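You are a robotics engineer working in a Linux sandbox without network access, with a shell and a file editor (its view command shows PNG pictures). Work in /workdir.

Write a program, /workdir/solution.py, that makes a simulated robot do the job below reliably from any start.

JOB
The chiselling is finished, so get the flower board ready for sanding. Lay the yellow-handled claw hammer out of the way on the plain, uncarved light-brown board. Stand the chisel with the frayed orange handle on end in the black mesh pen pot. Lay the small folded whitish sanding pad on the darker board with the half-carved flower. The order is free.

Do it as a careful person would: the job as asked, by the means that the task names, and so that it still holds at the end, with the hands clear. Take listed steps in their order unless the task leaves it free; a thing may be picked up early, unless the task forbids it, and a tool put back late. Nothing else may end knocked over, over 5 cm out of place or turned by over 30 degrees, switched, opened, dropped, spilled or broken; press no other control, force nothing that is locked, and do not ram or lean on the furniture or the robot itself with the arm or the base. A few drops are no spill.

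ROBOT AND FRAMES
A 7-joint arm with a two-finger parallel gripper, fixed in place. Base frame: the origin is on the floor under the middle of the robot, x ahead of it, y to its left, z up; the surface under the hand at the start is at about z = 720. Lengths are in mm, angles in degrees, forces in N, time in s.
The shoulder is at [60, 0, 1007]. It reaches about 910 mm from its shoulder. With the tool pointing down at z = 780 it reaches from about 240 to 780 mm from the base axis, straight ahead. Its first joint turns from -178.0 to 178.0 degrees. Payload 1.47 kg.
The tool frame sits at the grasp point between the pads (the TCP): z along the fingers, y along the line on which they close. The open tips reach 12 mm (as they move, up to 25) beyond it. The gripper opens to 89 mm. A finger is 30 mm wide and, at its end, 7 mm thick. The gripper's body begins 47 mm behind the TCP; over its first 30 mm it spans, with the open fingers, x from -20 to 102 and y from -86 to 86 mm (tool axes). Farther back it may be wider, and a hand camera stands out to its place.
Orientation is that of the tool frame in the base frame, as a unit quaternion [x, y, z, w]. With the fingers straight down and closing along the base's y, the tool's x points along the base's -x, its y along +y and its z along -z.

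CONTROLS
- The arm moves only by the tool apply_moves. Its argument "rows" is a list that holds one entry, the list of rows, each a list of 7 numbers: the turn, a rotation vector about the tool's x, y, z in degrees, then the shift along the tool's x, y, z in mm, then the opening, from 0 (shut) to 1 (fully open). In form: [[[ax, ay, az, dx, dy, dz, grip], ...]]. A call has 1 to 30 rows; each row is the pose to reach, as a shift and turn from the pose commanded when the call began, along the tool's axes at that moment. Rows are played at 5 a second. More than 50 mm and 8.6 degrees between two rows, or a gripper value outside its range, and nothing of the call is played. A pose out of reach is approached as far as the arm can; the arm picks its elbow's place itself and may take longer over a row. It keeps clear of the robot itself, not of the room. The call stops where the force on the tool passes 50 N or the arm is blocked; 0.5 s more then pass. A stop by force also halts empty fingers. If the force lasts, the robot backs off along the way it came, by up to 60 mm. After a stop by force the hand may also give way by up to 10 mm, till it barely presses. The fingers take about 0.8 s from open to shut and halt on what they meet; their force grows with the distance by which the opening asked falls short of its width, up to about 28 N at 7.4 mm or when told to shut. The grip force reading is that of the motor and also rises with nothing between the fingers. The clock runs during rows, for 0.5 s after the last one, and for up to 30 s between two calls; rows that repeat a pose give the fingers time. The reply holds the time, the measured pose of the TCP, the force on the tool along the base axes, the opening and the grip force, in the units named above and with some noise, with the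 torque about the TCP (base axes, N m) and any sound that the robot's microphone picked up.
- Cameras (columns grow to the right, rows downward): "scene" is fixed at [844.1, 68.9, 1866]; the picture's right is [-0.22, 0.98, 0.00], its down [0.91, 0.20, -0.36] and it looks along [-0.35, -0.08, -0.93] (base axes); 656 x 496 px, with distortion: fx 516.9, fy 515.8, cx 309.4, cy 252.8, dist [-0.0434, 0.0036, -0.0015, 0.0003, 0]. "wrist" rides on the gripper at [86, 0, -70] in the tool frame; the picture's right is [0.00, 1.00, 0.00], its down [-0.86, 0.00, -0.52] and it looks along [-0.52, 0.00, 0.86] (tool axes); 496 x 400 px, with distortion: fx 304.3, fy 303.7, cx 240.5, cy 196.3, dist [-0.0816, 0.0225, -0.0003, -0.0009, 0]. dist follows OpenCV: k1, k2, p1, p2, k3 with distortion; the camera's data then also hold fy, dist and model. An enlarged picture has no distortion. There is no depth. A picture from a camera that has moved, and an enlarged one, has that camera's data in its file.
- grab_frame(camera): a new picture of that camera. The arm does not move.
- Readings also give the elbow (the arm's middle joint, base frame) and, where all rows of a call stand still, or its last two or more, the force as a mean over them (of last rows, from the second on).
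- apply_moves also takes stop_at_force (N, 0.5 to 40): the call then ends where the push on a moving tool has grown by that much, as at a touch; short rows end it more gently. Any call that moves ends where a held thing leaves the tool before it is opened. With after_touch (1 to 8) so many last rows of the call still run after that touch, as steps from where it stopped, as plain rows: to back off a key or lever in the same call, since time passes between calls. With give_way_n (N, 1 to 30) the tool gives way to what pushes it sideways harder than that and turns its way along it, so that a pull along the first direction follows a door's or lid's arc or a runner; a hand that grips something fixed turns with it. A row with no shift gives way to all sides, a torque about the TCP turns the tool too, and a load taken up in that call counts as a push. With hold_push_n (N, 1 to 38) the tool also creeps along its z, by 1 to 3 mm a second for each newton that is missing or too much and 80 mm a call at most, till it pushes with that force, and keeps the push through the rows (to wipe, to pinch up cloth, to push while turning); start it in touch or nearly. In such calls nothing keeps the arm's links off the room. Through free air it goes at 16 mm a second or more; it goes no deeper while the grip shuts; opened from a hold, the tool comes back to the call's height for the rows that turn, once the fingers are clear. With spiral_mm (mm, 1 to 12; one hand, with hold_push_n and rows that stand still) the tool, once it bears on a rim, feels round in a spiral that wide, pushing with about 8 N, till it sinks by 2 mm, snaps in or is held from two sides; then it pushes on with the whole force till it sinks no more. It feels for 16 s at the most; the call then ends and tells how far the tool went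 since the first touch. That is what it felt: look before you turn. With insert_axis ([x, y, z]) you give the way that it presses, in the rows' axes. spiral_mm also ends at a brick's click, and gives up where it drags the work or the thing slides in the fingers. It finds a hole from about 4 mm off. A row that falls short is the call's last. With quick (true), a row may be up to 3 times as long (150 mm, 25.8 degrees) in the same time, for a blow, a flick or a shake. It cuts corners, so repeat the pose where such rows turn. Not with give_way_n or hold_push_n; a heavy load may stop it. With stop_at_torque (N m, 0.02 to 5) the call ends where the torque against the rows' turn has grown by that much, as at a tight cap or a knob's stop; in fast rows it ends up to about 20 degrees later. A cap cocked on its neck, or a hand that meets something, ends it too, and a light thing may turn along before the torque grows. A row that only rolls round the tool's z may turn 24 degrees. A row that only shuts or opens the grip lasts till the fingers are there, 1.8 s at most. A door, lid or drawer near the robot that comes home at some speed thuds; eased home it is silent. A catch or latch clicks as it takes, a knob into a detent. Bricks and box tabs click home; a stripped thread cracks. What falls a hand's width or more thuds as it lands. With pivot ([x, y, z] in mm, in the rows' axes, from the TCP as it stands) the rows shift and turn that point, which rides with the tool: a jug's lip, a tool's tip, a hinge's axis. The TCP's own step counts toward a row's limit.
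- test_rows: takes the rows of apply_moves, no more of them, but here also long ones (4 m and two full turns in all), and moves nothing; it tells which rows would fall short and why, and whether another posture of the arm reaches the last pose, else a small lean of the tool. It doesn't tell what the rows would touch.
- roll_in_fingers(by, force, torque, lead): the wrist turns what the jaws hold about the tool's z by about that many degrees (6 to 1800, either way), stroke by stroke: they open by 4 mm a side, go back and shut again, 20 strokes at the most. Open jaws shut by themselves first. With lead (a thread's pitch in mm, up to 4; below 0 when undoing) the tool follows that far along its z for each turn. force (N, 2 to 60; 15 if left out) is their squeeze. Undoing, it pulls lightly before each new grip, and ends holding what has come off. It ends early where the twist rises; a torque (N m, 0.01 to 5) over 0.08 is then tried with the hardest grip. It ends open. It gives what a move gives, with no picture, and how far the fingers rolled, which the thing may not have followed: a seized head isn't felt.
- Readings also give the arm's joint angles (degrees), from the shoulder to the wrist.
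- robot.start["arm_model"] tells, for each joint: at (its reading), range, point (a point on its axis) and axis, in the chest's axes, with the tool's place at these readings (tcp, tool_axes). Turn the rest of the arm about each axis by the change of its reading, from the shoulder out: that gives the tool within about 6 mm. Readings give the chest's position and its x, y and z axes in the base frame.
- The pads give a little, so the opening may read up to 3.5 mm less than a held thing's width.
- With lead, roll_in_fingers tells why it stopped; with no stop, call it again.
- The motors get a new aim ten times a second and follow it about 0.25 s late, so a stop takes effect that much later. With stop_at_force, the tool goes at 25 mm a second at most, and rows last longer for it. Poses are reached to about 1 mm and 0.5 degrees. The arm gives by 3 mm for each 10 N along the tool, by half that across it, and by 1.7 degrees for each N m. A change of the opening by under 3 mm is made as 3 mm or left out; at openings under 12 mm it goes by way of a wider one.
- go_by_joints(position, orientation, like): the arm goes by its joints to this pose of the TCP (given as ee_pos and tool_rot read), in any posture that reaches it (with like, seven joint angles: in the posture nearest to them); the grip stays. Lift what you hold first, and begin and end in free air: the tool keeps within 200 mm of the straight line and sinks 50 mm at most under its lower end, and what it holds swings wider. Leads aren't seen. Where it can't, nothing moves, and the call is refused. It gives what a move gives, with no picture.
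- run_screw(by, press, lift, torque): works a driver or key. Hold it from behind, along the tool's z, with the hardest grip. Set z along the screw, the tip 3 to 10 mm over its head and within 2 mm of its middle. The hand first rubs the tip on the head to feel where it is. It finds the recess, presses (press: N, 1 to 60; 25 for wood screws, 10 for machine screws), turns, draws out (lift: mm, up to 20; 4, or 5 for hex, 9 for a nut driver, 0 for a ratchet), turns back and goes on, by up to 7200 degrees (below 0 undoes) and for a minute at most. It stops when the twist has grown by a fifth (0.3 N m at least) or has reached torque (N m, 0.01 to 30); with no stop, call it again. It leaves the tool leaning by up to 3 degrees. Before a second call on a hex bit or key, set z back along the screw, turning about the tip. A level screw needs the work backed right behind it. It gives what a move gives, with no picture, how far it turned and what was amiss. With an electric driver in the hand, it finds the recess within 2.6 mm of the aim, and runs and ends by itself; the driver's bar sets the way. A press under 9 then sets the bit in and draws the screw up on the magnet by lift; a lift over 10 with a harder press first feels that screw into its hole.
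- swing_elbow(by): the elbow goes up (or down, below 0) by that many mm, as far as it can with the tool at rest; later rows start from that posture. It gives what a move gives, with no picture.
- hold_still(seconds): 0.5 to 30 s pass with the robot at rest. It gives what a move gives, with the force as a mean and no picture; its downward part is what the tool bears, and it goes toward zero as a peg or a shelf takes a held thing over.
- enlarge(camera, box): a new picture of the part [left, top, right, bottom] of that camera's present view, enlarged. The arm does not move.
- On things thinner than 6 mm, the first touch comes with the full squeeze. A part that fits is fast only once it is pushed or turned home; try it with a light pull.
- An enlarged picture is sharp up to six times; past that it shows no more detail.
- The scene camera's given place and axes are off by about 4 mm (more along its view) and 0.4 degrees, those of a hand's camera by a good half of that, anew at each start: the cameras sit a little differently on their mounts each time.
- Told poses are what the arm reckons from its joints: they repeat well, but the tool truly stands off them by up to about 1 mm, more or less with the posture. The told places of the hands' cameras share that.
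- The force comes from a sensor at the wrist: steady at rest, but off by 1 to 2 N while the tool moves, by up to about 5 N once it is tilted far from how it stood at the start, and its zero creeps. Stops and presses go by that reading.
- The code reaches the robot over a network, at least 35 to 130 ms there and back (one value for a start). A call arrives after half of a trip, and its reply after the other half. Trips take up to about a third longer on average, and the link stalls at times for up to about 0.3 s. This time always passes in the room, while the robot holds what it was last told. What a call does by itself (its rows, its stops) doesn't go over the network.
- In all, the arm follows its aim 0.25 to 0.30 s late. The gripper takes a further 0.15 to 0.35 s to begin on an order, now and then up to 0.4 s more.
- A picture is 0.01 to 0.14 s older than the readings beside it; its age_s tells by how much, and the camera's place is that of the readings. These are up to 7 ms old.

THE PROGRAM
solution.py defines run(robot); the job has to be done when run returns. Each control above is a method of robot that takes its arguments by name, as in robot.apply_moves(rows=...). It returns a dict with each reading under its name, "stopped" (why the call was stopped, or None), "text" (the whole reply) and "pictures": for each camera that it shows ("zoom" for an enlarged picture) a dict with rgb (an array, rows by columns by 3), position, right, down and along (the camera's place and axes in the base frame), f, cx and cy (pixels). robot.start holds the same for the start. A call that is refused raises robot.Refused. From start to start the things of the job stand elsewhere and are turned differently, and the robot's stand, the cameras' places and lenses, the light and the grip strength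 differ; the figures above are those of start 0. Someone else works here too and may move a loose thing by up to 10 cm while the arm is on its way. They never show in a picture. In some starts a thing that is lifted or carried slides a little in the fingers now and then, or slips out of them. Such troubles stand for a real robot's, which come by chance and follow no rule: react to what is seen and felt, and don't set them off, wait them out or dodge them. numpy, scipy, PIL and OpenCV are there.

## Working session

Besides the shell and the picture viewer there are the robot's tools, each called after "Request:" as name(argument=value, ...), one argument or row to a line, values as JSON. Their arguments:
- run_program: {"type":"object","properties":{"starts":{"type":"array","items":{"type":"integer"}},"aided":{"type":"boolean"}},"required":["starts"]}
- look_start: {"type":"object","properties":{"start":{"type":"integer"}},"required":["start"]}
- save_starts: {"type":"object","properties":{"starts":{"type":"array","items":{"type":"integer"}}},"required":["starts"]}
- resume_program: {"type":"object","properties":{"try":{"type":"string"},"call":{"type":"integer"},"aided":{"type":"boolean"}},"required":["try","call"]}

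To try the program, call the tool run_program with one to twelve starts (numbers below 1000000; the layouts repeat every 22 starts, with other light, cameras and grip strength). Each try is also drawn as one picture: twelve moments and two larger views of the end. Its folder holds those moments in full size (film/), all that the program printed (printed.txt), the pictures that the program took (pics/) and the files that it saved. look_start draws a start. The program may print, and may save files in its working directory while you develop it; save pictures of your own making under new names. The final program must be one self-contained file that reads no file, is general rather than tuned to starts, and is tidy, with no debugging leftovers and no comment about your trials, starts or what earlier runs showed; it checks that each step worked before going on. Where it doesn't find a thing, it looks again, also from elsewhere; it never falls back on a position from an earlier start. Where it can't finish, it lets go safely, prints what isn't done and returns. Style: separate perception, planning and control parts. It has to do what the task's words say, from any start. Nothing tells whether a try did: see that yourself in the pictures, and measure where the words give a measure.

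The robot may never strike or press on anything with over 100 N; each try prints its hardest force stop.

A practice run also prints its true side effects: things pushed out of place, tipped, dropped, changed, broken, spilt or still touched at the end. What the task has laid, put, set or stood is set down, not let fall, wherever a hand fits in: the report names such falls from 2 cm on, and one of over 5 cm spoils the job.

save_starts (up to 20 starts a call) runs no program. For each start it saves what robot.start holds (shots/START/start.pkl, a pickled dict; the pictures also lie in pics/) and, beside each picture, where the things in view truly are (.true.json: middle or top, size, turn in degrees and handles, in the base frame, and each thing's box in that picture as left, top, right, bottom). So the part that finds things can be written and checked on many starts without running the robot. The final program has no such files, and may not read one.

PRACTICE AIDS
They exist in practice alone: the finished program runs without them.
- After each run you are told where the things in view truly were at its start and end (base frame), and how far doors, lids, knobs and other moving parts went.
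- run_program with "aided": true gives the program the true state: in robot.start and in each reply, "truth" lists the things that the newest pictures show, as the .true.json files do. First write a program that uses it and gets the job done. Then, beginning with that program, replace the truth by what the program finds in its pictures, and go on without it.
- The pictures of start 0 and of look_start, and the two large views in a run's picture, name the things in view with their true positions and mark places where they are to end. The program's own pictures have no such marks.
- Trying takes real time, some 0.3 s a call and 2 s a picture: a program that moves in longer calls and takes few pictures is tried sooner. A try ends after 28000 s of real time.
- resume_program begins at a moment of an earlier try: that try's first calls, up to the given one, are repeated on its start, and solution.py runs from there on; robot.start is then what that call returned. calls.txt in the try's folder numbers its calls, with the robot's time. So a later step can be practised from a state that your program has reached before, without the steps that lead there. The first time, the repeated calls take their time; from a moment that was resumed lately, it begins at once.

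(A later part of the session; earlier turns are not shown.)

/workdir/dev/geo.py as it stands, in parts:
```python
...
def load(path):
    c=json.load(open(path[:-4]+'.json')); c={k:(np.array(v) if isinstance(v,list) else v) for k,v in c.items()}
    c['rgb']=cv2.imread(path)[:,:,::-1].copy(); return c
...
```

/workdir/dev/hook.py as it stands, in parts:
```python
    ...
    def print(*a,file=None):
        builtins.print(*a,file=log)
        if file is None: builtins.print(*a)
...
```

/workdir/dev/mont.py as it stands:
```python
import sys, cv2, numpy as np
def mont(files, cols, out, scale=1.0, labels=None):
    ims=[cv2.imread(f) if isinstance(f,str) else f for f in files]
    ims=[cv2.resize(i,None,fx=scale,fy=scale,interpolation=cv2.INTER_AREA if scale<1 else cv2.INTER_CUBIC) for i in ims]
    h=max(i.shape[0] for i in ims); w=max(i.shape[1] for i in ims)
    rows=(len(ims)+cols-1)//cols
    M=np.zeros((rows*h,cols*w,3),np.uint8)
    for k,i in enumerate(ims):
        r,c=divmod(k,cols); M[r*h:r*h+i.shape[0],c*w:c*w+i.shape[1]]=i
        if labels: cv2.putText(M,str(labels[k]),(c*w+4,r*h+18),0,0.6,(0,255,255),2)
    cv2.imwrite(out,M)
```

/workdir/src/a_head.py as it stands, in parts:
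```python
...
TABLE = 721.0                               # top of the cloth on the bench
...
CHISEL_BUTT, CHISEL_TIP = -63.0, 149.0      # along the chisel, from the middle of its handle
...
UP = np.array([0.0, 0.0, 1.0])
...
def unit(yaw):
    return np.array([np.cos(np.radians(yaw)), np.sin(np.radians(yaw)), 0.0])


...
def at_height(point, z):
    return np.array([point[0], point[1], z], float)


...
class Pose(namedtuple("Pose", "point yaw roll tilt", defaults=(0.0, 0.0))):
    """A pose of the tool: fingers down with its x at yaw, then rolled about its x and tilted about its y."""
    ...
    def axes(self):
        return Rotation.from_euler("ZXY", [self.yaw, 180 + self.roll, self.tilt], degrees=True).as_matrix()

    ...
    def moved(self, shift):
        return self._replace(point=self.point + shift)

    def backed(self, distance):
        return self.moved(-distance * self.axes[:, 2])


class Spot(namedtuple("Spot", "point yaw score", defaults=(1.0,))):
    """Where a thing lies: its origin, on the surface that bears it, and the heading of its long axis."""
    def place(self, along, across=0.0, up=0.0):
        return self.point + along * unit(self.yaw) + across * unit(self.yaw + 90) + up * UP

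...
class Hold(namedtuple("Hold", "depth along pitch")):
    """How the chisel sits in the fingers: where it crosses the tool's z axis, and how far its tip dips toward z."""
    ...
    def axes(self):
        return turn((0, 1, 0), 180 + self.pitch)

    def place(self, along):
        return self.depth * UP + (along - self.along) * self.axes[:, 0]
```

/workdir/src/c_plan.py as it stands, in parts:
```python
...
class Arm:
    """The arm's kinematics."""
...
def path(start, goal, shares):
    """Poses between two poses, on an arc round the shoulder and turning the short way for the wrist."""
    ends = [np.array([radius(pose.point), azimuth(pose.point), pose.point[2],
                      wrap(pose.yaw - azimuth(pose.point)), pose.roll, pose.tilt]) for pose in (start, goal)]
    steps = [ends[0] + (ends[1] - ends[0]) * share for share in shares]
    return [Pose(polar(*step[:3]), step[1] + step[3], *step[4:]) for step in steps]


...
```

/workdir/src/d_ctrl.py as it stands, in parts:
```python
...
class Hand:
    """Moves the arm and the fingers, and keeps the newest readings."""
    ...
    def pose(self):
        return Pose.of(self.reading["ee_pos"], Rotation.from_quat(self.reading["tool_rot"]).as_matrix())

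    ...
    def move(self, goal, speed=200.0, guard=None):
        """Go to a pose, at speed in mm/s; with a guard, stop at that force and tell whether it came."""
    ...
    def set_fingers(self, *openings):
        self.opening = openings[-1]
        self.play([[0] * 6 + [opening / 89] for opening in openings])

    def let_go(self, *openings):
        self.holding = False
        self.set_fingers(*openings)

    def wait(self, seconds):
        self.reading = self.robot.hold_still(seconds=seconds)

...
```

```bash
cd /workdir && python3 - <<'EOF'
import sys; sys.path.insert(0,'dev')
from mont import mont
a='runs/018_start0/pics/'; b='runs/018_start2/pics/'
mont([a+'043_wrist.png',a+'052_wrist.png',a+'057_wrist.png',b+'043_wrist.png',b+'052_wrist.png',b+'057_wrist.png',a+'095_wrist.png',a+'103_wrist.png',a+'107_wrist.png'],3,'dev/a.png',1.0,['s0 look','s0 down','s0 after','s2 look','s2 down','s2 after','s0b look','s0b down','s0b after'])
EOF
grep -A1 -E "^(41|45) " runs/018_start0/log.txt | cut -c1-400;  grep -A1 -E "^(40|44) " runs/018_start2/log.txt | cut -c1-400; grep -A1 -E "^(82|86) " runs/018_start0/log.txt | cut -c1-400
```

```text
41 grab_frame {'camera': 'wrist'}
       claw h [625.0, 240.0, 751.0] 90.0 1; practi [611.0, 235.0, 729.0] -180.0 0; flat c [339.0, 301.0, 829.0] -134.0 90; pen po [327.0, 280.0, 769.0] 133.0 0; folded [588.0, -269.0, 724.0] None None; half-c [375.0, -57.0, 729.0] -91.0 0;
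--
45 grab_frame {'camera': 'wrist'}
       claw h [625.0, 240.0, 751.0] 90.0 1; practi [611.0, 235.0, 729.0] -180.0 0; flat c [424.0, 242.0, 824.0] 157.0 104; pen po [403.0, 260.0, 769.0] 110.0 0; folded [588.0, -269.0, 724.0] None None; half-c [375.0, -57.0, 729.0] -91.0 0;
40 grab_frame {'camera': 'wrist'}
       claw h [344.0, 686.0, 751.0] 135.0 1; practi [337.0, 669.0, 729.0] -135.0 0; flat c [361.0, 414.0, 829.0] -151.0 92; pen po [351.0, 390.0, 769.0] -134.0 0; folded [677.0, 296.0, 724.0] None None; half-c [518.0, 117.0, 729.0] -48.0 0;
--
44 grab_frame {'camera': 'wrist'}
       claw h [344.0, 686.0, 751.0] 135.0 1; practi [337.0, 669.0, 729.0] -135.0 0; flat c [447.0, 358.0, 819.0] 160.0 114; pen po [427.0, 371.0, 769.0] -150.0 0; folded [677.0, 296.0, 724.0] None None; half-c [518.0, 117.0, 729.0] -48.0 0;
82 grab_frame {'camera': 'wrist'}
       claw h [625.0, 240.0, 751.0] 90.0 1; practi [611.0, 235.0, 729.0] -180.0 0; flat c [434.0, 264.0, 829.0] -142.0 87; pen po [418.0, 246.0, 769.0] 107.0 0; folded [588.0, -269.0, 724.0] None None; half-c [374.0, -57.0, 729.0] -92.0 0;
--
86 grab_frame {'camera': 'wrist'}
       claw h [625.0, 240.0, 751.0] 90.0 1; practi [611.0, 235.0, 729.0] -180.0 0; flat c [438.0, 266.0, 829.0] -145.0 86; pen po [418.0, 246.0, 769.0] 107.0 0; folded [588.0, -269.0, 724.0] None None; half-c [374.0, -57.0, 729.0] -92.0 0;
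```

View /workdir/dev/a.png

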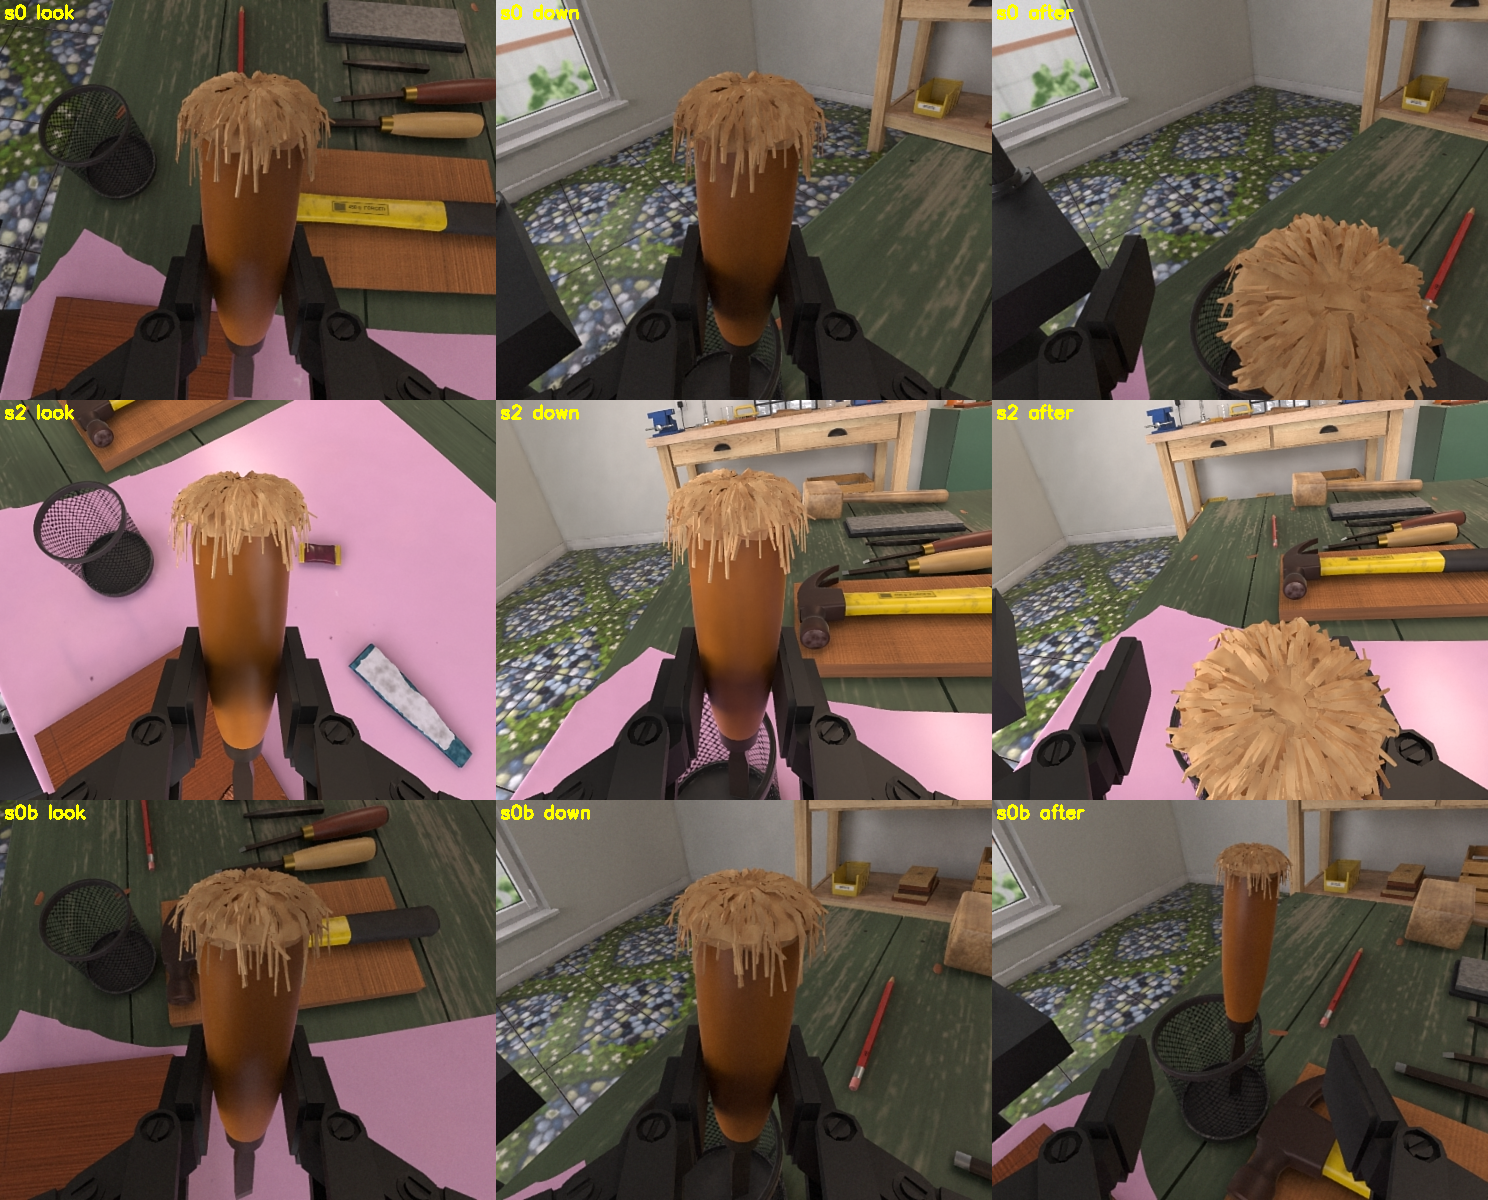

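```bash
cd /workdir && sed -n 36,48p runs/018_start0/calls.txt; sed -n 36,46p runs/018_start2/calls.txt; cat dev/exphead2.py | head -70; python3 - <<'EOF'
import json
tr=json.load(open('runs/018_start0/truth.json'))
for n,t in tr:
    if n in (41,45,86):
        for x in t:
            if x['name'].startswith(('flat','pen')): print(n,x)
EOF
```

```text
36 79.5 s apply_moves
37 79.6 s grab_frame
38 84.3 s apply_moves
39 88.5 s apply_moves
40 90.3 s apply_moves
41 90.4 s grab_frame
42 90.4 s grab_frame
43 93.3 s apply_moves
44 96.3 s apply_moves
45 96.3 s grab_frame
46 98.4 s apply_moves
47 101.8 s go_by_joints
48 101.8 s grab_frame
36 81.9 s grab_frame
37 86.7 s apply_moves
38 91.0 s apply_moves
39 92.9 s apply_moves
40 93.0 s grab_frame
41 93.2 s grab_frame
42 95.9 s apply_moves
43 99.0 s apply_moves
44 99.1 s grab_frame
45 101.4 s apply_moves
46 105.1 s go_by_joints
import numpy as np
from scipy.spatial.transform import Rotation as R
TABLE=720.
FLIP=np.diag([1.,-1,-1])
def rot(axis,a):
    x,y,z=axis; K=np.array([[0,-z,y],[z,0,-x],[-y,x,0]]); return np.eye(3)+np.sin(a)*K+(1-np.cos(a))*K@K
def unit(y): return np.array([np.cos(np.radians(y)),np.sin(np.radians(y)),0])
def wrap(a): return (a+180)%360-180
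def axes(yaw,tilt=0,roll=0): return R.from_euler('z',yaw,degrees=True).as_matrix()@FLIP@R.from_euler('XY',[roll,tilt],degrees=True).as_matrix()
def az(p): return np.degrees(np.arctan2(p[1],p[0]-60))
class Arm:
    def __init__(s,st):
        m=st['arm_model']; C=np.array(st['chest axes']).T; o=np.array(st['chest position'])
        s.at=np.array(m['at']); s.rng=np.array(m['range']); s.pt=np.array(m['point'])@C.T+o
        ax=np.array(m['axis'])@C.T; s.ax=ax/np.linalg.norm(ax,axis=1)[:,None]
        s.tcp=C@np.array(m['tcp'])+o; s.R=R.from_matrix(C@np.array(m['tool_axes']).T).as_matrix()
    def fk(s,q):
        M=np.eye(3); t=np.zeros(3); P=[];A=[]
        for p,a,d in zip(s.pt,s.ax,np.radians(q-s.at)):
            P.append(M@p+t); A.append(M@a); r=rot(a,d); t=t+M@(p-r@p); M=M@r
        return M@s.tcp+t,M@s.R,np.array(P),np.array(A)
    def ik(s,p,M,q,n=50):
        q=np.array(q,float)
        for i in range(n):
            t,m,P,A=s.fk(q)
            e=np.r_[(p-t)/300,R.from_matrix(M@m.T).as_rotvec()]
            J=np.c_[np.cross(A,t-P)/300,A].T
            Ji=J.T@np.linalg.inv(J@J.T+0.002*np.eye(6))
            dq=Ji@e
            dq*=min(1,0.4/np.abs(dq).max())
            q=np.clip(q+np.degrees(dq),s.rng[:,0]+3,s.rng[:,1]-3)
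        return q,np.linalg.norm(e[:3])*300
def run(robot):
    S={'r':robot.start,'g':1.0}; T={}
    def note(r,tag=''):
        S['r']=r
        for t in r.get('truth',[]): T[t['name'][:6]]=t
        if 'ee_pos' in r: print(tag,r['time'],r['ee_pos'],'F',r['ft_force'],'T',r['torque'],'w',r['width'],r['grip_force'],r['joint angles'],r['stopped'],[k for k in r if k not in ('time','ee_pos','ft_force','torque','width','grip_force','joint angles','stopped','text','truth','pictures','tool_rot','elbow','chest position','chest axes','arm_model',"joints allow a turn about the tool's z of")])
        if r['stopped']: print(r['text'])
    def now():
        r=S['r']; p=np.array(r['ee_pos']); M=R.from_quat(r['tool_rot']).as_matrix()
        y,ro,ti=R.from_matrix(M@np.eye(3)).as_euler('ZXY',degrees=True) if 0 else R.from_matrix(FLIP@M).as_euler('ZXY',degrees=True)
        return p,M,np.array([az(p)+wrap(-y-az(p)),ti,ro])
    def go(p,o,w=None,step=30,tag='',**k):
        if w is not None: S['g']=min(1,w/89)
        p=np.array(p,float); o=np.array(o,float); o[0]=az(p)+wrap(o[0]-az(p))
        p0,M0,o0=now()
        n=int(max(np.linalg.norm(p-p0)/step,np.linalg.norm(o-o0)/7))+1
        W=[(p0+(p-p0)*i/n,axes(*(o0+(o-o0)*i/n))) for i in range(1,n+1)]
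        while W:
            p0,M0,_=now()
            rows=[[float(v) for v in [*R.from_matrix(M0.T@M).as_rotvec(degrees=True),*(M0.T@(q-p0)),S['g']]] for q,M in W[:24]]; W=W[24:]
            note(robot.apply_moves(rows=[rows],**k),tag)
            if S['r']['stopped']: return True
    def grip(w,tag='grip'):
        S['g']=min(1,w/89); note(robot.apply_moves(rows=[[[0,0,0,0,0,0,S['g']]]]),tag)
    def pic(c='wrist'):
        r=robot.grab_frame(camera=c)
        for t in r.get('truth',[]): T[t['name'][:6]]=t
        print('   ',{k:(T[k]['centre'],T[k].get('yaw'),T[k].get('tilt'),T[k].get('foot_top_z',T[k].get('corners'))) for k in ['claw h','flat c','folded','pen po']})
    def still(): note(robot.hold_still(seconds=0.6),'still')
    note(robot.start)
41 {'name': 'flat chisel with the frayed handle', 'centre': [339.0, 301.0, 829.0], 'size': [211.0, 38.0, 38.0], 'yaw': -134.0, 'tilt': 90, 'foot_top_z': [722.0, 937.0]}
41 {'name': 'pen pot', 'centre': [327.0, 280.0, 769.0], 'size': [80.0, 80.0, 98.0], 'yaw': 133.0, 'tilt': 0, 'foot_top_z': [720.0, 818.0]}
41 {'name': 'pencil', 'centre': [455.0, 460.0, 724.0], 'size': [172.0, 8.0, 8.0], 'yaw': 93.0, 'tilt': 0, 'foot_top_z': [720.0, 728.0]}
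45 {'name': 'flat chisel with the frayed handle', 'centre': [424.0, 242.0, 824.0], 'size': [211.0, 38.0, 38.0], 'yaw': 157.0, 'tilt': 104, 'foot_top_z': [716.0, 933.0]}
45 {'name': 'pen pot', 'centre': [403.0, 260.0, 769.0], 'size': [80.0, 80.0, 98.0], 'yaw': 110.0, 'tilt': 0, 'foot_top_z': [720.0, 818.0]}
45 {'name': 'pencil', 'centre': [455.0, 460.0, 724.0], 'size': [172.0, 8.0, 8.0], 'yaw': 93.0, 'tilt': 0, 'foot_top_z': [720.0, 728.0]}
86 {'name': 'flat chisel with the frayed handle', 'centre': [438.0, 266.0, 829.0], 'size': [211.0, 38.0, 38.0], 'yaw': -145.0, 'tilt': 86, 'foot_top_z': [721.0, 937.0]}
86 {'name': 'pen pot', 'centre': [418.0, 246.0, 769.0], 'size': [80.0, 80.0, 98.0], 'yaw': 107.0, 'tilt': 0, 'foot_top_z': [720.0, 818.0]}
86 {'name': 'pencil', 'centre': [455.0, 460.0, 724.0], 'size': [172.0, 8.0, 8.0], 'yaw': 93.0, 'tilt': 0, 'foot_top_z': [720.0, 728.0]}
```

```bash
cd /workdir && cat > dev/exphead3.py <<'EOF'

np.set_printoptions(precision=1,suppress=True,legacy='1.25')
def setup(robot):
    global hand, look, ref
    hand=Hand(robot,Arm(robot.start)); 
    if 'ee_pos' not in hand.reading or 'width' not in hand.reading: hand.wait(0.5)
    hand.opening=0; ref=hand.pose
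    def look(tag,cam='wrist'):
        r=robot.grab_frame(camera=cam); T={t['name'][:4]:t for t in r['truth']}
        c,p=np.array(T['flat']['centre']),np.array(T['pen ']['centre']); ah,out=unit(ref.yaw),unit(ref.yaw-90); h=hand.pose.point
        f=lambda v:np.array([v@ah,v@out])
        print(tag,'t',hand.reading['time'],'w',hand.reading['width'],'chisel-pot(ahead,out)',f(c-p),'z',c[2],T['flat']['yaw'],T['flat']['tilt'],T['flat']['foot_top_z'],'pot',p[:2],'tcp-pot',f(h-p),h[2],'F',hand.reading['ft_force'])
        return r
EOF
cat > dev/x1.py <<'EOF'
def run(robot):
    setup(robot); look('held')
    hand.let_go(32, 35, 38, 41, 44, 50, 70); look('open')
    hand.wait(1.0); look('wait')
    for i in range(4):
        hand.move(hand.pose.backed(15),speed=60); look('back')
EOF
cat > dev/bx.sh <<'EOF'
cd /workdir; cat src/a_head.py src/b_perc.py src/c_plan.py src/d_ctrl.py src/e_job.py dev/exphead3.py $1 > solution.py
EOF
bash dev/bx.sh dev/x1.py
```

```text
(no output)
```

Request:
resume_program(
  try="runs/018_start0",
  call=40,
  aided=true,
)

```text
start 0: the program ran to its end; ended at 99 s after 13 calls; force stops 0; side effects: chisel is still touched; picture: runs/019_start0/film.png
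truly, at the start (base frame, mm): claw hammer middle [697.0, -9.0, 734.0], turned 102.0 degrees; practice blank middle [611.0, 235.0, 729.0], turned -180.0 degrees; flat chisel with the frayed handle middle [576.0, -375.0, 734.0], turned 100.0 degrees; pen pot middle [327.0, 280.0, 769.0], turned 133.0 degrees; folded sanding pad middle [588.0, -269.0, 724.0]; half-carved flower board middle [375.0, -57.0, 729.0], turned -91.0 degrees; pink table cover middle [492.0, -275.0, 699.0], its own corners [[868.0, -553.0, 595.0], [868.0, 120.0, 720.0], [247.0, 108.0, 595.0], [215.0, -582.0, 559.0]], 76% lying open
truly, at the end (base frame, mm): claw hammer middle [625.0, 240.0, 751.0], turned 90.0 degrees; practice blank middle [611.0, 235.0, 729.0], turned -180.0 degrees; flat chisel with the frayed handle middle [399.0, 262.0, 823.0], turned 160.0 degrees; pen pot middle [375.0, 274.0, 769.0], turned 120.0 degrees; folded sanding pad middle [588.0, -269.0, 724.0]; half-carved flower board middle [375.0, -57.0, 729.0], turned -91.0 degrees; wood chip middle [420.0, 345.0, 721.0], turned -161.0 degrees; wood chip middle [310.0, 355.0, 721.0], turned -105.0 degrees; pencil middle [455.0, 460.0, 724.0], turned 93.0 degrees; gouge middle [646.0, 353.0, 732.0], turned -179.0 degrees; matting punch middle [651.0, 450.0, 725.0], turned -180.0 degrees; narrow chisel middle [681.0, 401.0, 732.0], turned -174.0 degrees; wood chip middle [495.0, 590.0, 721.0], turned 95.0 degrees; diamond honing plate middle [670.0, 525.0, 728.0], turned -180.0 degrees; wrapped sweet middle [621.0, -98.0, 726.0], turned 140.0 degrees
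held t 90.3 w 29.6 chisel-pot(ahead,out) [ 5.4 23.6] z 829.0 -134.0 90 [722.0, 937.0] pot [327. 280.] tcp-pot [-8.3 29.5] 865.7 F [0.3, 0.1, 0.5]
open t 93.0 w 69.5 chisel-pot(ahead,out) [-14.1  15.7] z 819.0 -167.0 115 [713.0, 924.0] pot [327. 280.] tcp-pot [-8.2 29.5] 865.4 F [0.4, 0.4, -0.3]
wait t 94.7 w 69.5 chisel-pot(ahead,out) [-14.1  15.7] z 819.0 -167.0 115 [713.0, 924.0] pot [327. 280.] tcp-pot [-8.2 29.5] 865.4 F [0.1, 0.5, -0.4]
back t 95.8 w 69.5 chisel-pot(ahead,out) [-19.   14.8] z 820.0 -179.0 112 [714.0, 927.0] pot [335. 281.] tcp-pot [-17.4  22.4] 867.1 F [-0.1, 0.7, -1.0]
back t 96.8 w 69.5 chisel-pot(ahead,out) [-21.7  11.9] z 821.0 173.0 109 [714.0, 929.0] pot [349. 280.] tcp-pot [-22.5  14.7] 869.4 F [0.5, 0.5, -0.4]
back t 97.9 w 69.5 chisel-pot(ahead,out) [-23.7   9.7] z 822.0 167.0 107 [714.0, 930.0] pot [362. 278.] tcp-pot [-25.9   7.3] 870.2 F [0.4, 1.0, -0.9]
back t 99.0 w 69.5 chisel-pot(ahead,out) [-25.8   7.5] z 823.0 160.0 104 [715.0, 931.0] pot [375. 274.] tcp-pot [-28.6   0.5] 872.0 F [0.0, 1.3, -0.9]
```

```bash
cd /workdir && cat >> dev/exphead3.py <<'EOF'
def true_state(r):
    T={t['name'][:4]:t for t in r['truth']}; c=np.array(T['flat']['centre']); pot=Spot(at_height(T['pen ']['centre'],TABLE),0)
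    P=hand.pose; lean=np.radians(90-T['flat']['tilt']); a=np.sin(lean)*unit(P.yaw)+np.cos(lean)*UP
    middle,tip=(P.axes.T@(c+d*a-P.point) for d in (43,-106))
    pitch=np.arctan2(tip[2]-middle[2],middle[0]-tip[0])
    return pot,Hold(middle[2]+middle[0]*np.tan(pitch),middle[0]/np.cos(pitch),np.degrees(pitch))
def down_pose(pot,hold,yaw,e,side,lean):
    d=Pose(pot.point+e*unit(yaw)+side*unit(yaw-90)+UP,yaw,0,90-hold.pitch-lean)
    return d.moved(-d.axes@hold.place(CHISEL_TIP))
EOF
cat > dev/x1.py <<'EOF'
def run(robot):
    setup(robot); yaw=ref.yaw
    hand.move(hand.pose.moved(15*UP),speed=30)
    hand.move(Pose(hand.pose.point-20*unit(yaw-90),yaw,0,84),speed=30)
    for e,side,lean in [(11,0,8),(11,4,8),(15,-4,6),(15,6,6),(7,4,8),(11,8,8),(4,-4,8),(1,4,8)]:
        pot,hold=true_state(look('up')); print('--',e,side,lean,np.array(hold))
        d=down_pose(pot,hold,yaw,e,side,lean)
        hand.move(d.moved(8*UP),speed=30); hand.move(d.moved(-8*UP),speed=5,guard=2); look('held')
        hand.let_go(33,36,36); 
        hand.set_fingers(44,60,60); hand.wait(1.0); r=look('open')
        c=[t for t in r['truth'] if t['name'][:4]=='flat'][0]
        if c['centre'][2]<824: break
        hand.set_fingers(50,40,34,0,0); hand.move(hand.pose.moved(10*UP),speed=30)
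EOF
bash dev/bx.sh dev/x1.py
```

```text
(no output)
```

Request:
resume_program(
  try="runs/018_start0",
  call=40,
  aided=true,
)

```text
start 0: the program ran to its end; ended at 105 s after 10 calls; force stops 0; side effects: none; picture: runs/020_start0/film.png
truly, at the start (base frame, mm): claw hammer middle [697.0, -9.0, 734.0], turned 102.0 degrees; practice blank middle [611.0, 235.0, 729.0], turned -180.0 degrees; flat chisel with the frayed handle middle [576.0, -375.0, 734.0], turned 100.0 degrees; pen pot middle [327.0, 280.0, 769.0], turned 133.0 degrees; folded sanding pad middle [588.0, -269.0, 724.0]; half-carved flower board middle [375.0, -57.0, 729.0], turned -91.0 degrees; pink table cover middle [492.0, -275.0, 699.0], its own corners [[868.0, -553.0, 595.0], [868.0, 120.0, 720.0], [247.0, 108.0, 595.0], [215.0, -582.0, 559.0]], 76% lying open
truly, at the end (base frame, mm): claw hammer middle [625.0, 240.0, 751.0], turned 90.0 degrees; practice blank middle [611.0, 235.0, 729.0], turned -180.0 degrees; flat chisel with the frayed handle middle [312.0, 292.0, 815.0], turned -41.0 degrees; pen pot middle [326.0, 280.0, 769.0], turned 132.0 degrees; folded sanding pad middle [588.0, -269.0, 724.0]; half-carved flower board middle [375.0, -57.0, 729.0], turned -91.0 degrees; wood chip middle [310.0, 355.0, 721.0], turned -105.0 degrees; wood chip middle [420.0, 345.0, 721.0], turned -161.0 degrees; pencil middle [455.0, 460.0, 724.0], turned 93.0 degrees; wood chip middle [495.0, 590.0, 721.0], turned 95.0 degrees; gouge middle [646.0, 353.0, 732.0], turned -179.0 degrees; matting punch middle [651.0, 450.0, 725.0], turned -180.0 degrees; narrow chisel middle [681.0, 401.0, 732.0], turned -174.0 degrees; diamond honing plate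 middle [670.0, 525.0, 728.0], turned -180.0 degrees
up t 93.5 w 29.6 chisel-pot(ahead,out) [5.3 8.7] z 844.0 -152.0 90 [738.0, 950.0] pot [327. 280.] tcp-pot [-8.3  9. ] 881.2 F [-0.2, 0.6, -1.3]
-- 11 0 8 [13.7  7.3  6.1]
held t 98.9 w 29.2 chisel-pot(ahead,out) [26.9 -0.3] z 829.0 -42.0 82 [722.0, 936.0] pot [327. 280.] tcp-pot [17.7  0.1] 863.0 F [-0.2, 0.8, 0.1]
open t 104.4 w 60.5 chisel-pot(ahead,out) [18.4 -0.7] z 815.0 -41.0 58 [715.0, 915.0] pot [326. 280.] tcp-pot [17.   0.8] 863.0 F [0.0, 0.8, 0.0]
```

```bash
cd /workdir && cat >> dev/exphead3.py <<'EOF'
def regrasp(r,yaw,hold0=Hold(13,9,3)):
    T={t['name'][:4]:t for t in r['truth']}; c=np.array(T['flat']['centre']); lean=90-T['flat']['tilt']
    d=Pose(c,yaw,0,90-hold0.pitch-lean); d=d.moved(-d.axes@hold0.place(43))
    hand.move(d,speed=40); hand.set_fingers(50,40,34,0,0)
    pot,hold=true_state(look('regrasped'))
    hand.move(down_pose(pot,hold,yaw,10,0,6).moved(10*UP),speed=30)
EOF
cat > dev/x1.py <<'EOF'
def run(robot):
    setup(robot); yaw=ref.yaw
    hand.move(hand.pose.moved(15*UP),speed=30)
    hand.move(Pose(hand.pose.point-20*unit(yaw-90),yaw,0,84),speed=30)
    for e,side,lean in [(19,0,4),(16,0,6),(14,0,7),(22,0,3),(19,5,4),(16,-5,4),(8,0,10),(12,0,5)]:
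        pot,hold=true_state(look('up')); print('--',e,side,lean,np.array(hold))
        d=down_pose(pot,hold,yaw,e,side,lean)
        hand.move(d.moved(8*UP),speed=30); hand.move(d.moved(-8*UP),speed=5,guard=2); look('held')
        hand.let_go(33,36,36); look('slot')
        hand.set_fingers(44,60,60); hand.wait(1.0); r=look('open')
        regrasp(r,yaw)
EOF
bash dev/bx.sh dev/x1.py
```

```text
(no output)
```

Request:
resume_program(
  try="runs/018_start0",
  call=40,
  aided=true,
)

```text
start 0: the program crashed; ended at 194 s after 93 calls; force stops 0; side effects: chisel is still touched; picture: runs/021_start0/film.png
truly, at the start (base frame, mm): claw hammer middle [697.0, -9.0, 734.0], turned 102.0 degrees; practice blank middle [611.0, 235.0, 729.0], turned -180.0 degrees; flat chisel with the frayed handle middle [576.0, -375.0, 734.0], turned 100.0 degrees; pen pot middle [327.0, 280.0, 769.0], turned 133.0 degrees; folded sanding pad middle [588.0, -269.0, 724.0]; half-carved flower board middle [375.0, -57.0, 729.0], turned -91.0 degrees; pink table cover middle [492.0, -275.0, 699.0], its own corners [[868.0, -553.0, 595.0], [868.0, 120.0, 720.0], [247.0, 108.0, 595.0], [215.0, -582.0, 559.0]], 76% lying open
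truly, at the end (base frame, mm): claw hammer middle [625.0, 240.0, 751.0], turned 90.0 degrees; practice blank middle [611.0, 235.0, 729.0], turned -180.0 degrees; flat chisel with the frayed handle middle [310.0, 298.0, 815.0], turned -42.0 degrees; pen pot middle [326.0, 283.0, 770.0], turned 136.0 degrees; folded sanding pad middle [588.0, -269.0, 724.0]; half-carved flower board middle [375.0, -57.0, 729.0], turned -91.0 degrees; wood chip middle [310.0, 355.0, 721.0], turned -105.0 degrees; wood chip middle [420.0, 345.0, 721.0], turned -161.0 degrees; pencil middle [455.0, 460.0, 724.0], turned 93.0 degrees; gouge middle [646.0, 353.0, 732.0], turned -179.0 degrees; wood chip middle [495.0, 590.0, 721.0], turned 95.0 degrees; matting punch middle [651.0, 450.0, 725.0], turned -180.0 degrees; narrow chisel middle [681.0, 401.0, 732.0], turned -174.0 degrees; diamond honing plate middle [670.0, 525.0, 728.0], turned -180.0 degrees
ld t 166.4 w 29.2 chisel-pot(ahead,out) [24.2 -4.7] z 830.0 -38.0 86 [723.0, 936.0] pot [327. 280.] tcp-pot [13.1 -5.1] 864.0 F [0.2, 1.0, 0.2]
slot t 168.7 w 36.3 chisel-pot(ahead,out) [18.5 -2.1] z 815.0 -41.0 58 [715.0, 915.0] pot [326. 282.] tcp-pot [10.9 -6. ] 864.1 F [0.5, 0.5, -0.1]
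open t 172.1 w 60.5 chisel-pot(ahead,out) [18.5 -2.1] z 815.0 -41.0 58 [715.0, 915.0] pot [326. 282.] tcp-pot [10.9 -6. ] 864.1 F [0.4, 0.6, 0.0]
regrasped t 176.8 w 29.2 chisel-pot(ahead,out) [18.5 -2.1] z 815.0 -42.0 58 [715.0, 915.0] pot [326. 282.] tcp-pot [26.1 -2.3] 851.5 F [0.2, 0.9, -0.6]
up t 178.9 w 29.2 chisel-pot(ahead,out) [21.2  0.9] z 837.0 -39.0 83 [730.0, 944.0] pot [326. 282.] tcp-pot [11.2  0.7] 873.0 F [0.1, 0.9, -1.4]
-- 8 0 10 [14.3  9.   2. ]
held t 182.2 w 29.2 chisel-pot(ahead,out) [25.4  1. ] z 828.0 -40.0 80 [721.0, 936.0] pot [326. 282.] tcp-pot [18.7  0.8] 865.1 F [0.0, 0.8, 0.0]
slot t 184.5 w 36.3 chisel-pot(ahead,out) [19.8  0.8] z 815.0 -46.0 58 [715.0, 914.0] pot [327. 281.] tcp-pot [20.7 -0.2] 865.1 F [0.6, 0.6, -0.1]
open t 187.9 w 59.6 chisel-pot(ahead,out) [19.8  0.8] z 815.0 -46.0 58 [715.0, 914.0] pot [327. 281.] tcp-pot [20.7 -0.2] 865.1 F [0.5, 0.4, -0.1]
regrasped t 192.2 w 29.6 chisel-pot(ahead,out) [19.8  0.8] z 815.0 -45.0 58 [715.0, 915.0] pot [327. 281.] tcp-pot [26.5  1.1] 851.3 F [0.0, 0.6, -0.5]
Traceback (most recent call last):
  File "solution.py", line 1071, in run
    regrasp(r,yaw)
    ~~~~~~~^^^^^^^
  File "solution.py", line 1060, in regrasp
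    hand.move(down_pose(pot,hold,yaw,10,0,6).moved(10*UP),speed=30)
    ~~~~~~~~~^^^^^^^^^^^^^^^^^^^^^^^^^^^^^^^^^^^^^^^^^^^^^^^^^^^^^^
  File "solution.py", line 710, in move
    return self.play([[*Rotation.from_matrix(frame @ pose.axes).as_rotvec(degrees=True),
           ~~~~~~~~~^^^^^^^^^^^^^^^^^^^^^^^^^^^^^^^^^^^^^^^^^^^^^^^^^^^^^^^^^^^^^^^^^^^^
  File "solution.py", line 695, in play
    raise Trouble(f"the arm was {stopped}")
<run_path>.Trouble: the arm was stopped in row 7: the held thing left the tool; the commanded pose is now the measured one
```

```bash
cd /workdir && grep -E "^(--|held|slot|open)" runs/021_start0/printed.txt | cut -c1-150
```

```text
-- 19 0 4 [13.7  7.3  6.1]
held t 98.0 w 29.6 chisel-pot(ahead,out) [26.9 -0.3] z 830.0 -43.0 86 [723.0, 936.0] pot [327. 280.] tcp-pot [15.4 -0. ] 867.1 F [0.3, 0.7, 0.0]
slot t 100.6 w 36.3 chisel-pot(ahead,out) [27.6  0.4] z 829.0 -44.0 85 [722.0, 936.0] pot [327. 280.] tcp-pot [15.3  0. ] 867.2 F [0.5, 0.8, -0.3]
open t 104.0 w 59.6 chisel-pot(ahead,out) [27.6  0.4] z 829.0 -44.0 85 [722.0, 936.0] pot [327. 280.] tcp-pot [15.4 -0. ] 867.2 F [0.5, 0.8, -0.4]
-- 16 0 6 [12.3  9.7  2.7]
held t 111.9 w 29.2 chisel-pot(ahead,out) [26.9 -0.3] z 829.0 -44.0 84 [722.0, 936.0] pot [327. 280.] tcp-pot [18.4  0.2] 864.0 F [0.5, 0.8, -0.1]
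slot t 114.2 w 36.3 chisel-pot(ahead,out) [27.6  0.4] z 829.0 -45.0 83 [722.0, 936.0] pot [327. 280.] tcp-pot [18.5  0.1] 864.0 F [0.5, 0.9, -0.2]
open t 117.6 w 60.5 chisel-pot(ahead,out) [27.6  0.4] z 829.0 -45.0 83 [722.0, 936.0] pot [327. 280.] tcp-pot [18.5  0.2] 864.0 F [0.4, 0.9, -0.2]
-- 14 0 7 [13.7  8.7  3.1]
held t 125.8 w 29.2 chisel-pot(ahead,out) [26.2  0.3] z 829.0 -44.0 83 [722.0, 936.0] pot [327. 280.] tcp-pot [17.3  0.2] 865.2 F [0.0, 0.9, 0.3]
slot t 128.0 w 36.3 chisel-pot(ahead,out) [28.3 -0.3] z 829.0 -45.0 81 [721.0, 936.0] pot [327. 280.] tcp-pot [17.3  0.1] 865.2 F [0.6, 0.7, 0.1]
open t 131.5 w 60.5 chisel-pot(ahead,out) [28.3 -0.3] z 829.0 -45.0 81 [721.0, 936.0] pot [327. 280.] tcp-pot [17.3  0.1] 865.2 F [0.4, 0.5, 0.0]
-- 22 0 3 [12.9  8.2  4. ]
held t 139.4 w 29.2 chisel-pot(ahead,out) [26.9 -0.3] z 830.0 -49.0 87 [723.0, 936.0] pot [327. 280.] tcp-pot [16.8  0.3] 865.6 F [0.2, 0.4, 0.1]
slot t 141.7 w 36.3 chisel-pot(ahead,out) [26.9 -0.3] z 830.0 -44.0 87 [723.0, 936.0] pot [327. 280.] tcp-pot [16.9  0.2] 865.6 F [0.4, 0.6, -0.2]
open t 145.1 w 60.5 chisel-pot(ahead,out) [26.9 -0.3] z 830.0 -44.0 87 [723.0, 936.0] pot [327. 280.] tcp-pot [16.8  0.3] 865.6 F [0.2, 0.5, -0.2]
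-- 19 5 4 [13.4  9.   3.2]
held t 153.3 w 29.2 chisel-pot(ahead,out) [26.7  5.3] z 829.0 -43.0 86 [723.0, 936.0] pot [327. 280.] tcp-pot [15.7  5.7] 865.3 F [0.0, 0.7, 0.2]
slot t 154.8 w 35.9 chisel-pot(ahead,out) [26.7  5.3] z 829.0 -44.0 86 [723.0, 936.0] pot [327. 280.] tcp-pot [15.7  5.7] 865.3 F [0.1, 0.8, -0.1]
open t 158.2 w 60.1 chisel-pot(ahead,out) [26.7  5.3] z 829.0 -44.0 86 [723.0, 936.0] pot [327. 280.] tcp-pot [15.7  5.7] 865.3 F [0.1, 0.8, -0.3]
-- 16 -5 4 [12.8 10.   2. ]
held t 166.4 w 29.2 chisel-pot(ahead,out) [24.2 -4.7] z 830.0 -38.0 86 [723.0, 936.0] pot [327. 280.] tcp-pot [13.1 -5.1] 864.0 F [0.2, 1.0, 0.2]
slot t 168.7 w 36.3 chisel-pot(ahead,out) [18.5 -2.1] z 815.0 -41.0 58 [715.0, 915.0] pot [326. 282.] tcp-pot [10.9 -6. ] 864.1 F [0.5, 0.5, -0.1]
open t 172.1 w 60.5 chisel-pot(ahead,out) [18.5 -2.1] z 815.0 -41.0 58 [715.0, 915.0] pot [326. 282.] tcp-pot [10.9 -6. ] 864.1 F [0.4, 0.6, 0.0]
-- 8 0 10 [14.3  9.   2. ]
held t 182.2 w 29.2 chisel-pot(ahead,out) [25.4  1. ] z 828.0 -40.0 80 [721.0, 936.0] pot [326. 282.] tcp-pot [18.7  0.8] 865.1 F [0.0, 0.8, 0.0]
slot t 184.5 w 36.3 chisel-pot(ahead,out) [19.8  0.8] z 815.0 -46.0 58 [715.0, 914.0] pot [327. 281.] tcp-pot [20.7 -0.2] 865.1 F [0.6, 0.6, -0.1]
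open t 187.9 w 59.6 chisel-pot(ahead,out) [19.8  0.8] z 815.0 -46.0 58 [715.0, 914.0] pot [327. 281.] tcp-pot [20.7 -0.2] 865.1 F [0.5, 0.4, -0.1]
```

```bash
cd /workdir && sed -i "s/'pot',p\[:2\],/'pot',p,T['pen ']['yaw'],T['pen ']['tilt'],/; s/hand.set_fingers(50,40,34,0,0)/hand.set_fingers(50,40,34,0,0); hand.wait(.5)/" dev/exphead3.py && cat > dev/x1.py <<'EOF'
def run(robot):
    setup(robot); yaw=ref.yaw
    hand.move(hand.pose.moved(15*UP),speed=30)
    hand.move(Pose(hand.pose.point-20*unit(yaw-90),yaw,0,84),speed=30)
    for over,side,lean in [(4,0,5),(8,4,5),(14,-5,5),(8,8,3),(8,-3,8)]:
        pot,hold=true_state(look('up')); print('--',over,side,lean,np.array(hold))
        d=down_pose(pot,hold,yaw,27.5-96*np.tan(np.radians(lean))+over,side,lean)
        hand.move(d.moved(6*UP-(over+6)*unit(yaw)),speed=30); hand.move(d.moved(6*UP),speed=8); look('push')
        hand.move(d.moved(-8*UP),speed=5,guard=2); look('held')
        hand.let_go(33,36,36); look('slot')
        hand.set_fingers(44,60,60); hand.wait(1.0); r=look('open')
        regrasp(r,yaw)
EOF
bash dev/bx.sh dev/x1.py
```

```text
(no output)
```

Request:
resume_program(
  try="runs/018_start0",
  call=40,
  aided=true,
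)

```text
start 0: the program ran to its end; ended at 185 s after 82 calls; force stops 0; side effects: chisel is still touched; picture: runs/022_start0/film.png
truly, at the start (base frame, mm): claw hammer middle [697.0, -9.0, 734.0], turned 102.0 degrees; practice blank middle [611.0, 235.0, 729.0], turned -180.0 degrees; flat chisel with the frayed handle middle [576.0, -375.0, 734.0], turned 100.0 degrees; pen pot middle [327.0, 280.0, 769.0], turned 133.0 degrees; folded sanding pad middle [588.0, -269.0, 724.0]; half-carved flower board middle [375.0, -57.0, 729.0], turned -91.0 degrees; pink table cover middle [492.0, -275.0, 699.0], its own corners [[868.0, -553.0, 595.0], [868.0, 120.0, 720.0], [247.0, 108.0, 595.0], [215.0, -582.0, 559.0]], 76% lying open
truly, at the end (base frame, mm): claw hammer middle [625.0, 240.0, 751.0], turned 90.0 degrees; practice blank middle [611.0, 235.0, 729.0], turned -180.0 degrees; flat chisel with the frayed handle middle [280.0, 323.0, 837.0], turned -30.0 degrees; pen pot middle [295.0, 309.0, 769.0], turned 135.0 degrees; folded sanding pad middle [588.0, -269.0, 724.0]; half-carved flower board middle [375.0, -57.0, 729.0], turned -91.0 degrees; wood chip middle [310.0, 355.0, 721.0], turned -105.0 degrees; wood chip middle [420.0, 345.0, 721.0], turned -161.0 degrees; pencil middle [455.0, 460.0, 724.0], turned 93.0 degrees; wood chip middle [495.0, 590.0, 721.0], turned 95.0 degrees; gouge middle [646.0, 353.0, 732.0], turned -179.0 degrees; matting punch middle [651.0, 450.0, 725.0], turned -180.0 degrees; narrow chisel middle [681.0, 401.0, 732.0], turned -174.0 degrees
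pot [16.8 -2.2] 865.1 F [0.3, 0.5, 0.1]
slot t 139.2 w 36.3 chisel-pot(ahead,out) [26.9 -0.3] z 829.0 -43.0 85 [722.0, 936.0] pot [308. 295. 769.] 133.0 0 tcp-pot [16.8 -2.2] 865.1 F [0.2, 0.6, -0.4]
open t 142.6 w 60.5 chisel-pot(ahead,out) [26.9 -0.3] z 829.0 -43.0 85 [722.0, 936.0] pot [308. 295. 769.] 133.0 0 tcp-pot [16.8 -2.2] 865.1 F [0.2, 0.5, -0.4]
regrasped t 147.0 w 29.2 chisel-pot(ahead,out) [26.9 -0.3] z 829.0 -42.0 85 [722.0, 936.0] pot [308. 295. 769.] 133.0 0 tcp-pot [16.9 -0.7] 865.1 F [0.1, 0.8, 0.0]
up t 148.2 w 29.6 chisel-pot(ahead,out) [26.2  0.3] z 829.0 -46.0 86 [723.0, 936.0] pot [308. 295. 769.] 133.0 0 tcp-pot [11.8  0.1] 872.9 F [0.5, 0.7, -0.8]
-- 8 8 3 [17.4  1.7  4.9]
push t 152.7 w 29.6 chisel-pot(ahead,out) [26.7  5.3] z 834.0 -42.0 87 [727.0, 940.0] pot [303. 303. 769.] 134.0 0 tcp-pot [11.7  5.3] 877.3 F [0.5, 0.8, -1.4]
held t 154.7 w 29.6 chisel-pot(ahead,out) [26.7  5.3] z 830.0 -42.0 87 [723.0, 936.0] pot [303. 303. 769.] 134.0 0 tcp-pot [11.6  5.2] 872.8 F [0.2, 0.7, -0.4]
slot t 156.3 w 35.7 chisel-pot(ahead,out) [26.7  5.3] z 830.0 -42.0 87 [723.0, 936.0] pot [303. 303. 769.] 134.0 0 tcp-pot [11.6  5.2] 872.8 F [0.2, 0.8, -0.5]
open t 159.8 w 59.6 chisel-pot(ahead,out) [26.7  5.3] z 830.0 -42.0 87 [723.0, 936.0] pot [303. 303. 769.] 134.0 0 tcp-pot [11.6  5.2] 872.8 F [0.2, 0.8, -0.2]
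regrasped t 164.5 w 29.2 chisel-pot(ahead,out) [25.3  5.3] z 830.0 -45.0 87 [723.0, 936.0] pot [303. 304. 769.] 134.0 0 tcp-pot [15.2  5. ] 865.0 F [0.1, 1.0, -0.5]
up t 165.8 w 29.2 chisel-pot(ahead,out) [21.3 -0.6] z 837.0 -44.0 84 [730.0, 944.0] pot [303. 304. 769.] 134.0 0 tcp-pot [13.  -0.3] 873.0 F [0.3, 0.9, -1.3]
-- 8 -3 8 [12.   8.7  3.2]
push t 170.3 w 29.2 chisel-pot(ahead,out) [29.1 -1. ] z 833.0 -45.0 82 [726.0, 940.0] pot [296. 308. 769.] 135.0 0 tcp-pot [21.3 -0.8] 869.3 F [0.4, 0.6, -1.5]
held t 172.3 w 29.2 chisel-pot(ahead,out) [27.6 -1. ] z 829.0 -45.0 82 [721.0, 936.0] pot [295. 309. 769.] 135.0 0 tcp-pot [20.5 -0.8] 865.0 F [0.5, 0.7, 0.1]
slot t 173.8 w 35.9 chisel-pot(ahead,out) [19.1  0.1] z 815.0 -38.0 58 [714.0, 915.0] pot [295. 308. 769.] 135.0 0 tcp-pot [21.3 -0.1] 865.0 F [0.2, 0.6, 0.0]
open t 177.2 w 60.1 chisel-pot(ahead,out) [19.1  0.1] z 815.0 -38.0 58 [714.0, 915.0] pot [295. 308. 769.] 135.0 0 tcp-pot [21.3 -0.1] 865.0 F [0.2, 0.8, 0.1]
regrasped t 182.7 w 29.6 chisel-pot(ahead,out) [19.8  0.8] z 815.0 -39.0 58 [714.0, 915.0] pot [295. 308. 769.] 135.0 0 tcp-pot [25.8 -0.2] 851.1 F [0.3, 0.5, -0.1]
```

```bash
cd /workdir && grep -E "^(--|push|held|slot|open)" runs/022_start0/printed.txt | sed 's/chisel-pot(ahead,out)//' | cut -c1-150
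```

```text
-- 4 0 5 [13.7  7.3  6.1]
push t 98.3 w 29.6  [28.3 -0.3] z 833.0 -42.0 85 [726.0, 940.0] pot [324. 283. 769.] 133.0 0 tcp-pot [17.5  0.1] 871.2 F [0.4, 0.9, -1.2]
held t 100.3 w 29.6  [26.2  0.3] z 829.0 -42.0 85 [722.0, 936.0] pot [323. 283. 769.] 133.0 0 tcp-pot [16.7  0.7] 867.1 F [0.8, 0.3, 0.2]
slot t 102.9 w 36.3  [26.9 -0.3] z 829.0 -45.0 85 [722.0, 936.0] pot [323. 283. 769.] 133.0 0 tcp-pot [16.7  0.7] 867.0 F [0.1, 0.7, 0.1]
open t 106.4 w 59.6  [26.9 -0.3] z 829.0 -45.0 85 [722.0, 936.0] pot [323. 283. 769.] 133.0 0 tcp-pot [16.7  0.7] 867.0 F [0.1, 0.6, 0.1]
-- 8 4 5 [12.6  9.3  3.2]
push t 116.7 w 29.2  [34.6  2.1] z 836.0 -43.0 86 [729.0, 943.0] pot [321. 287. 769.] 133.0 0 tcp-pot [21.7  2.1] 869.8 F [0.0, 0.0, 0.0]
held t 117.8 w 29.2  [34.5  3.5] z 836.0 -43.0 86 [729.0, 943.0] pot [320. 287. 769.] 133.0 0 tcp-pot [21.6  3.2] 869.6 F [0.0, 0.1, 0.4]
slot t 120.1 w 36.3  [31.8  2. ] z 836.0 133.0 91 [730.0, 941.0] pot [321. 287. 769.] 133.0 0 tcp-pot [22.4  2.5] 869.6 F [0.0, 0.2, 0.0]
open t 123.5 w 60.5  [31.8  2. ] z 836.0 133.0 91 [730.0, 941.0] pot [321. 287. 769.] 133.0 0 tcp-pot [22.4  2.5] 869.6 F [-0.2, 0.4, 0.0]
-- 14 -5 5 [13.6  9.4  2.8]
push t 135.0 w 29.2  [27.  -1.7] z 833.0 -36.0 85 [726.0, 940.0] pot [308. 295. 769.] 133.0 0 tcp-pot [16.9 -2.4] 868.1 F [0.2, 0.9, -1.1]
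held t 136.9 w 29.2  [27.  -1.7] z 829.0 -36.0 85 [722.0, 937.0] pot [308. 295. 769.] 133.0 0 tcp-pot [16.8 -2.2] 865.1 F [0.3, 0.5, 0.1]
slot t 139.2 w 36.3  [26.9 -0.3] z 829.0 -43.0 85 [722.0, 936.0] pot [308. 295. 769.] 133.0 0 tcp-pot [16.8 -2.2] 865.1 F [0.2, 0.6, -0.4]
open t 142.6 w 60.5  [26.9 -0.3] z 829.0 -43.0 85 [722.0, 936.0] pot [308. 295. 769.] 133.0 0 tcp-pot [16.8 -2.2] 865.1 F [0.2, 0.5, -0.4]
-- 8 8 3 [17.4  1.7  4.9]
push t 152.7 w 29.6  [26.7  5.3] z 834.0 -42.0 87 [727.0, 940.0] pot [303. 303. 769.] 134.0 0 tcp-pot [11.7  5.3] 877.3 F [0.5, 0.8, -1.4]
held t 154.7 w 29.6  [26.7  5.3] z 830.0 -42.0 87 [723.0, 936.0] pot [303. 303. 769.] 134.0 0 tcp-pot [11.6  5.2] 872.8 F [0.2, 0.7, -0.4]
slot t 156.3 w 35.7  [26.7  5.3] z 830.0 -42.0 87 [723.0, 936.0] pot [303. 303. 769.] 134.0 0 tcp-pot [11.6  5.2] 872.8 F [0.2, 0.8, -0.5]
open t 159.8 w 59.6  [26.7  5.3] z 830.0 -42.0 87 [723.0, 936.0] pot [303. 303. 769.] 134.0 0 tcp-pot [11.6  5.2] 872.8 F [0.2, 0.8, -0.2]
-- 8 -3 8 [12.   8.7  3.2]
push t 170.3 w 29.2  [29.1 -1. ] z 833.0 -45.0 82 [726.0, 940.0] pot [296. 308. 769.] 135.0 0 tcp-pot [21.3 -0.8] 869.3 F [0.4, 0.6, -1.5]
held t 172.3 w 29.2  [27.6 -1. ] z 829.0 -45.0 82 [721.0, 936.0] pot [295. 309. 769.] 135.0 0 tcp-pot [20.5 -0.8] 865.0 F [0.5, 0.7, 0.1]
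slot t 173.8 w 35.9  [19.1  0.1] z 815.0 -38.0 58 [714.0, 915.0] pot [295. 308. 769.] 135.0 0 tcp-pot [21.3 -0.1] 865.0 F [0.2, 0.6, 0.0]
open t 177.2 w 60.1  [19.1  0.1] z 815.0 -38.0 58 [714.0, 915.0] pot [295. 308. 769.] 135.0 0 tcp-pot [21.3 -0.1] 865.0 F [0.2, 0.8, 0.1]
```

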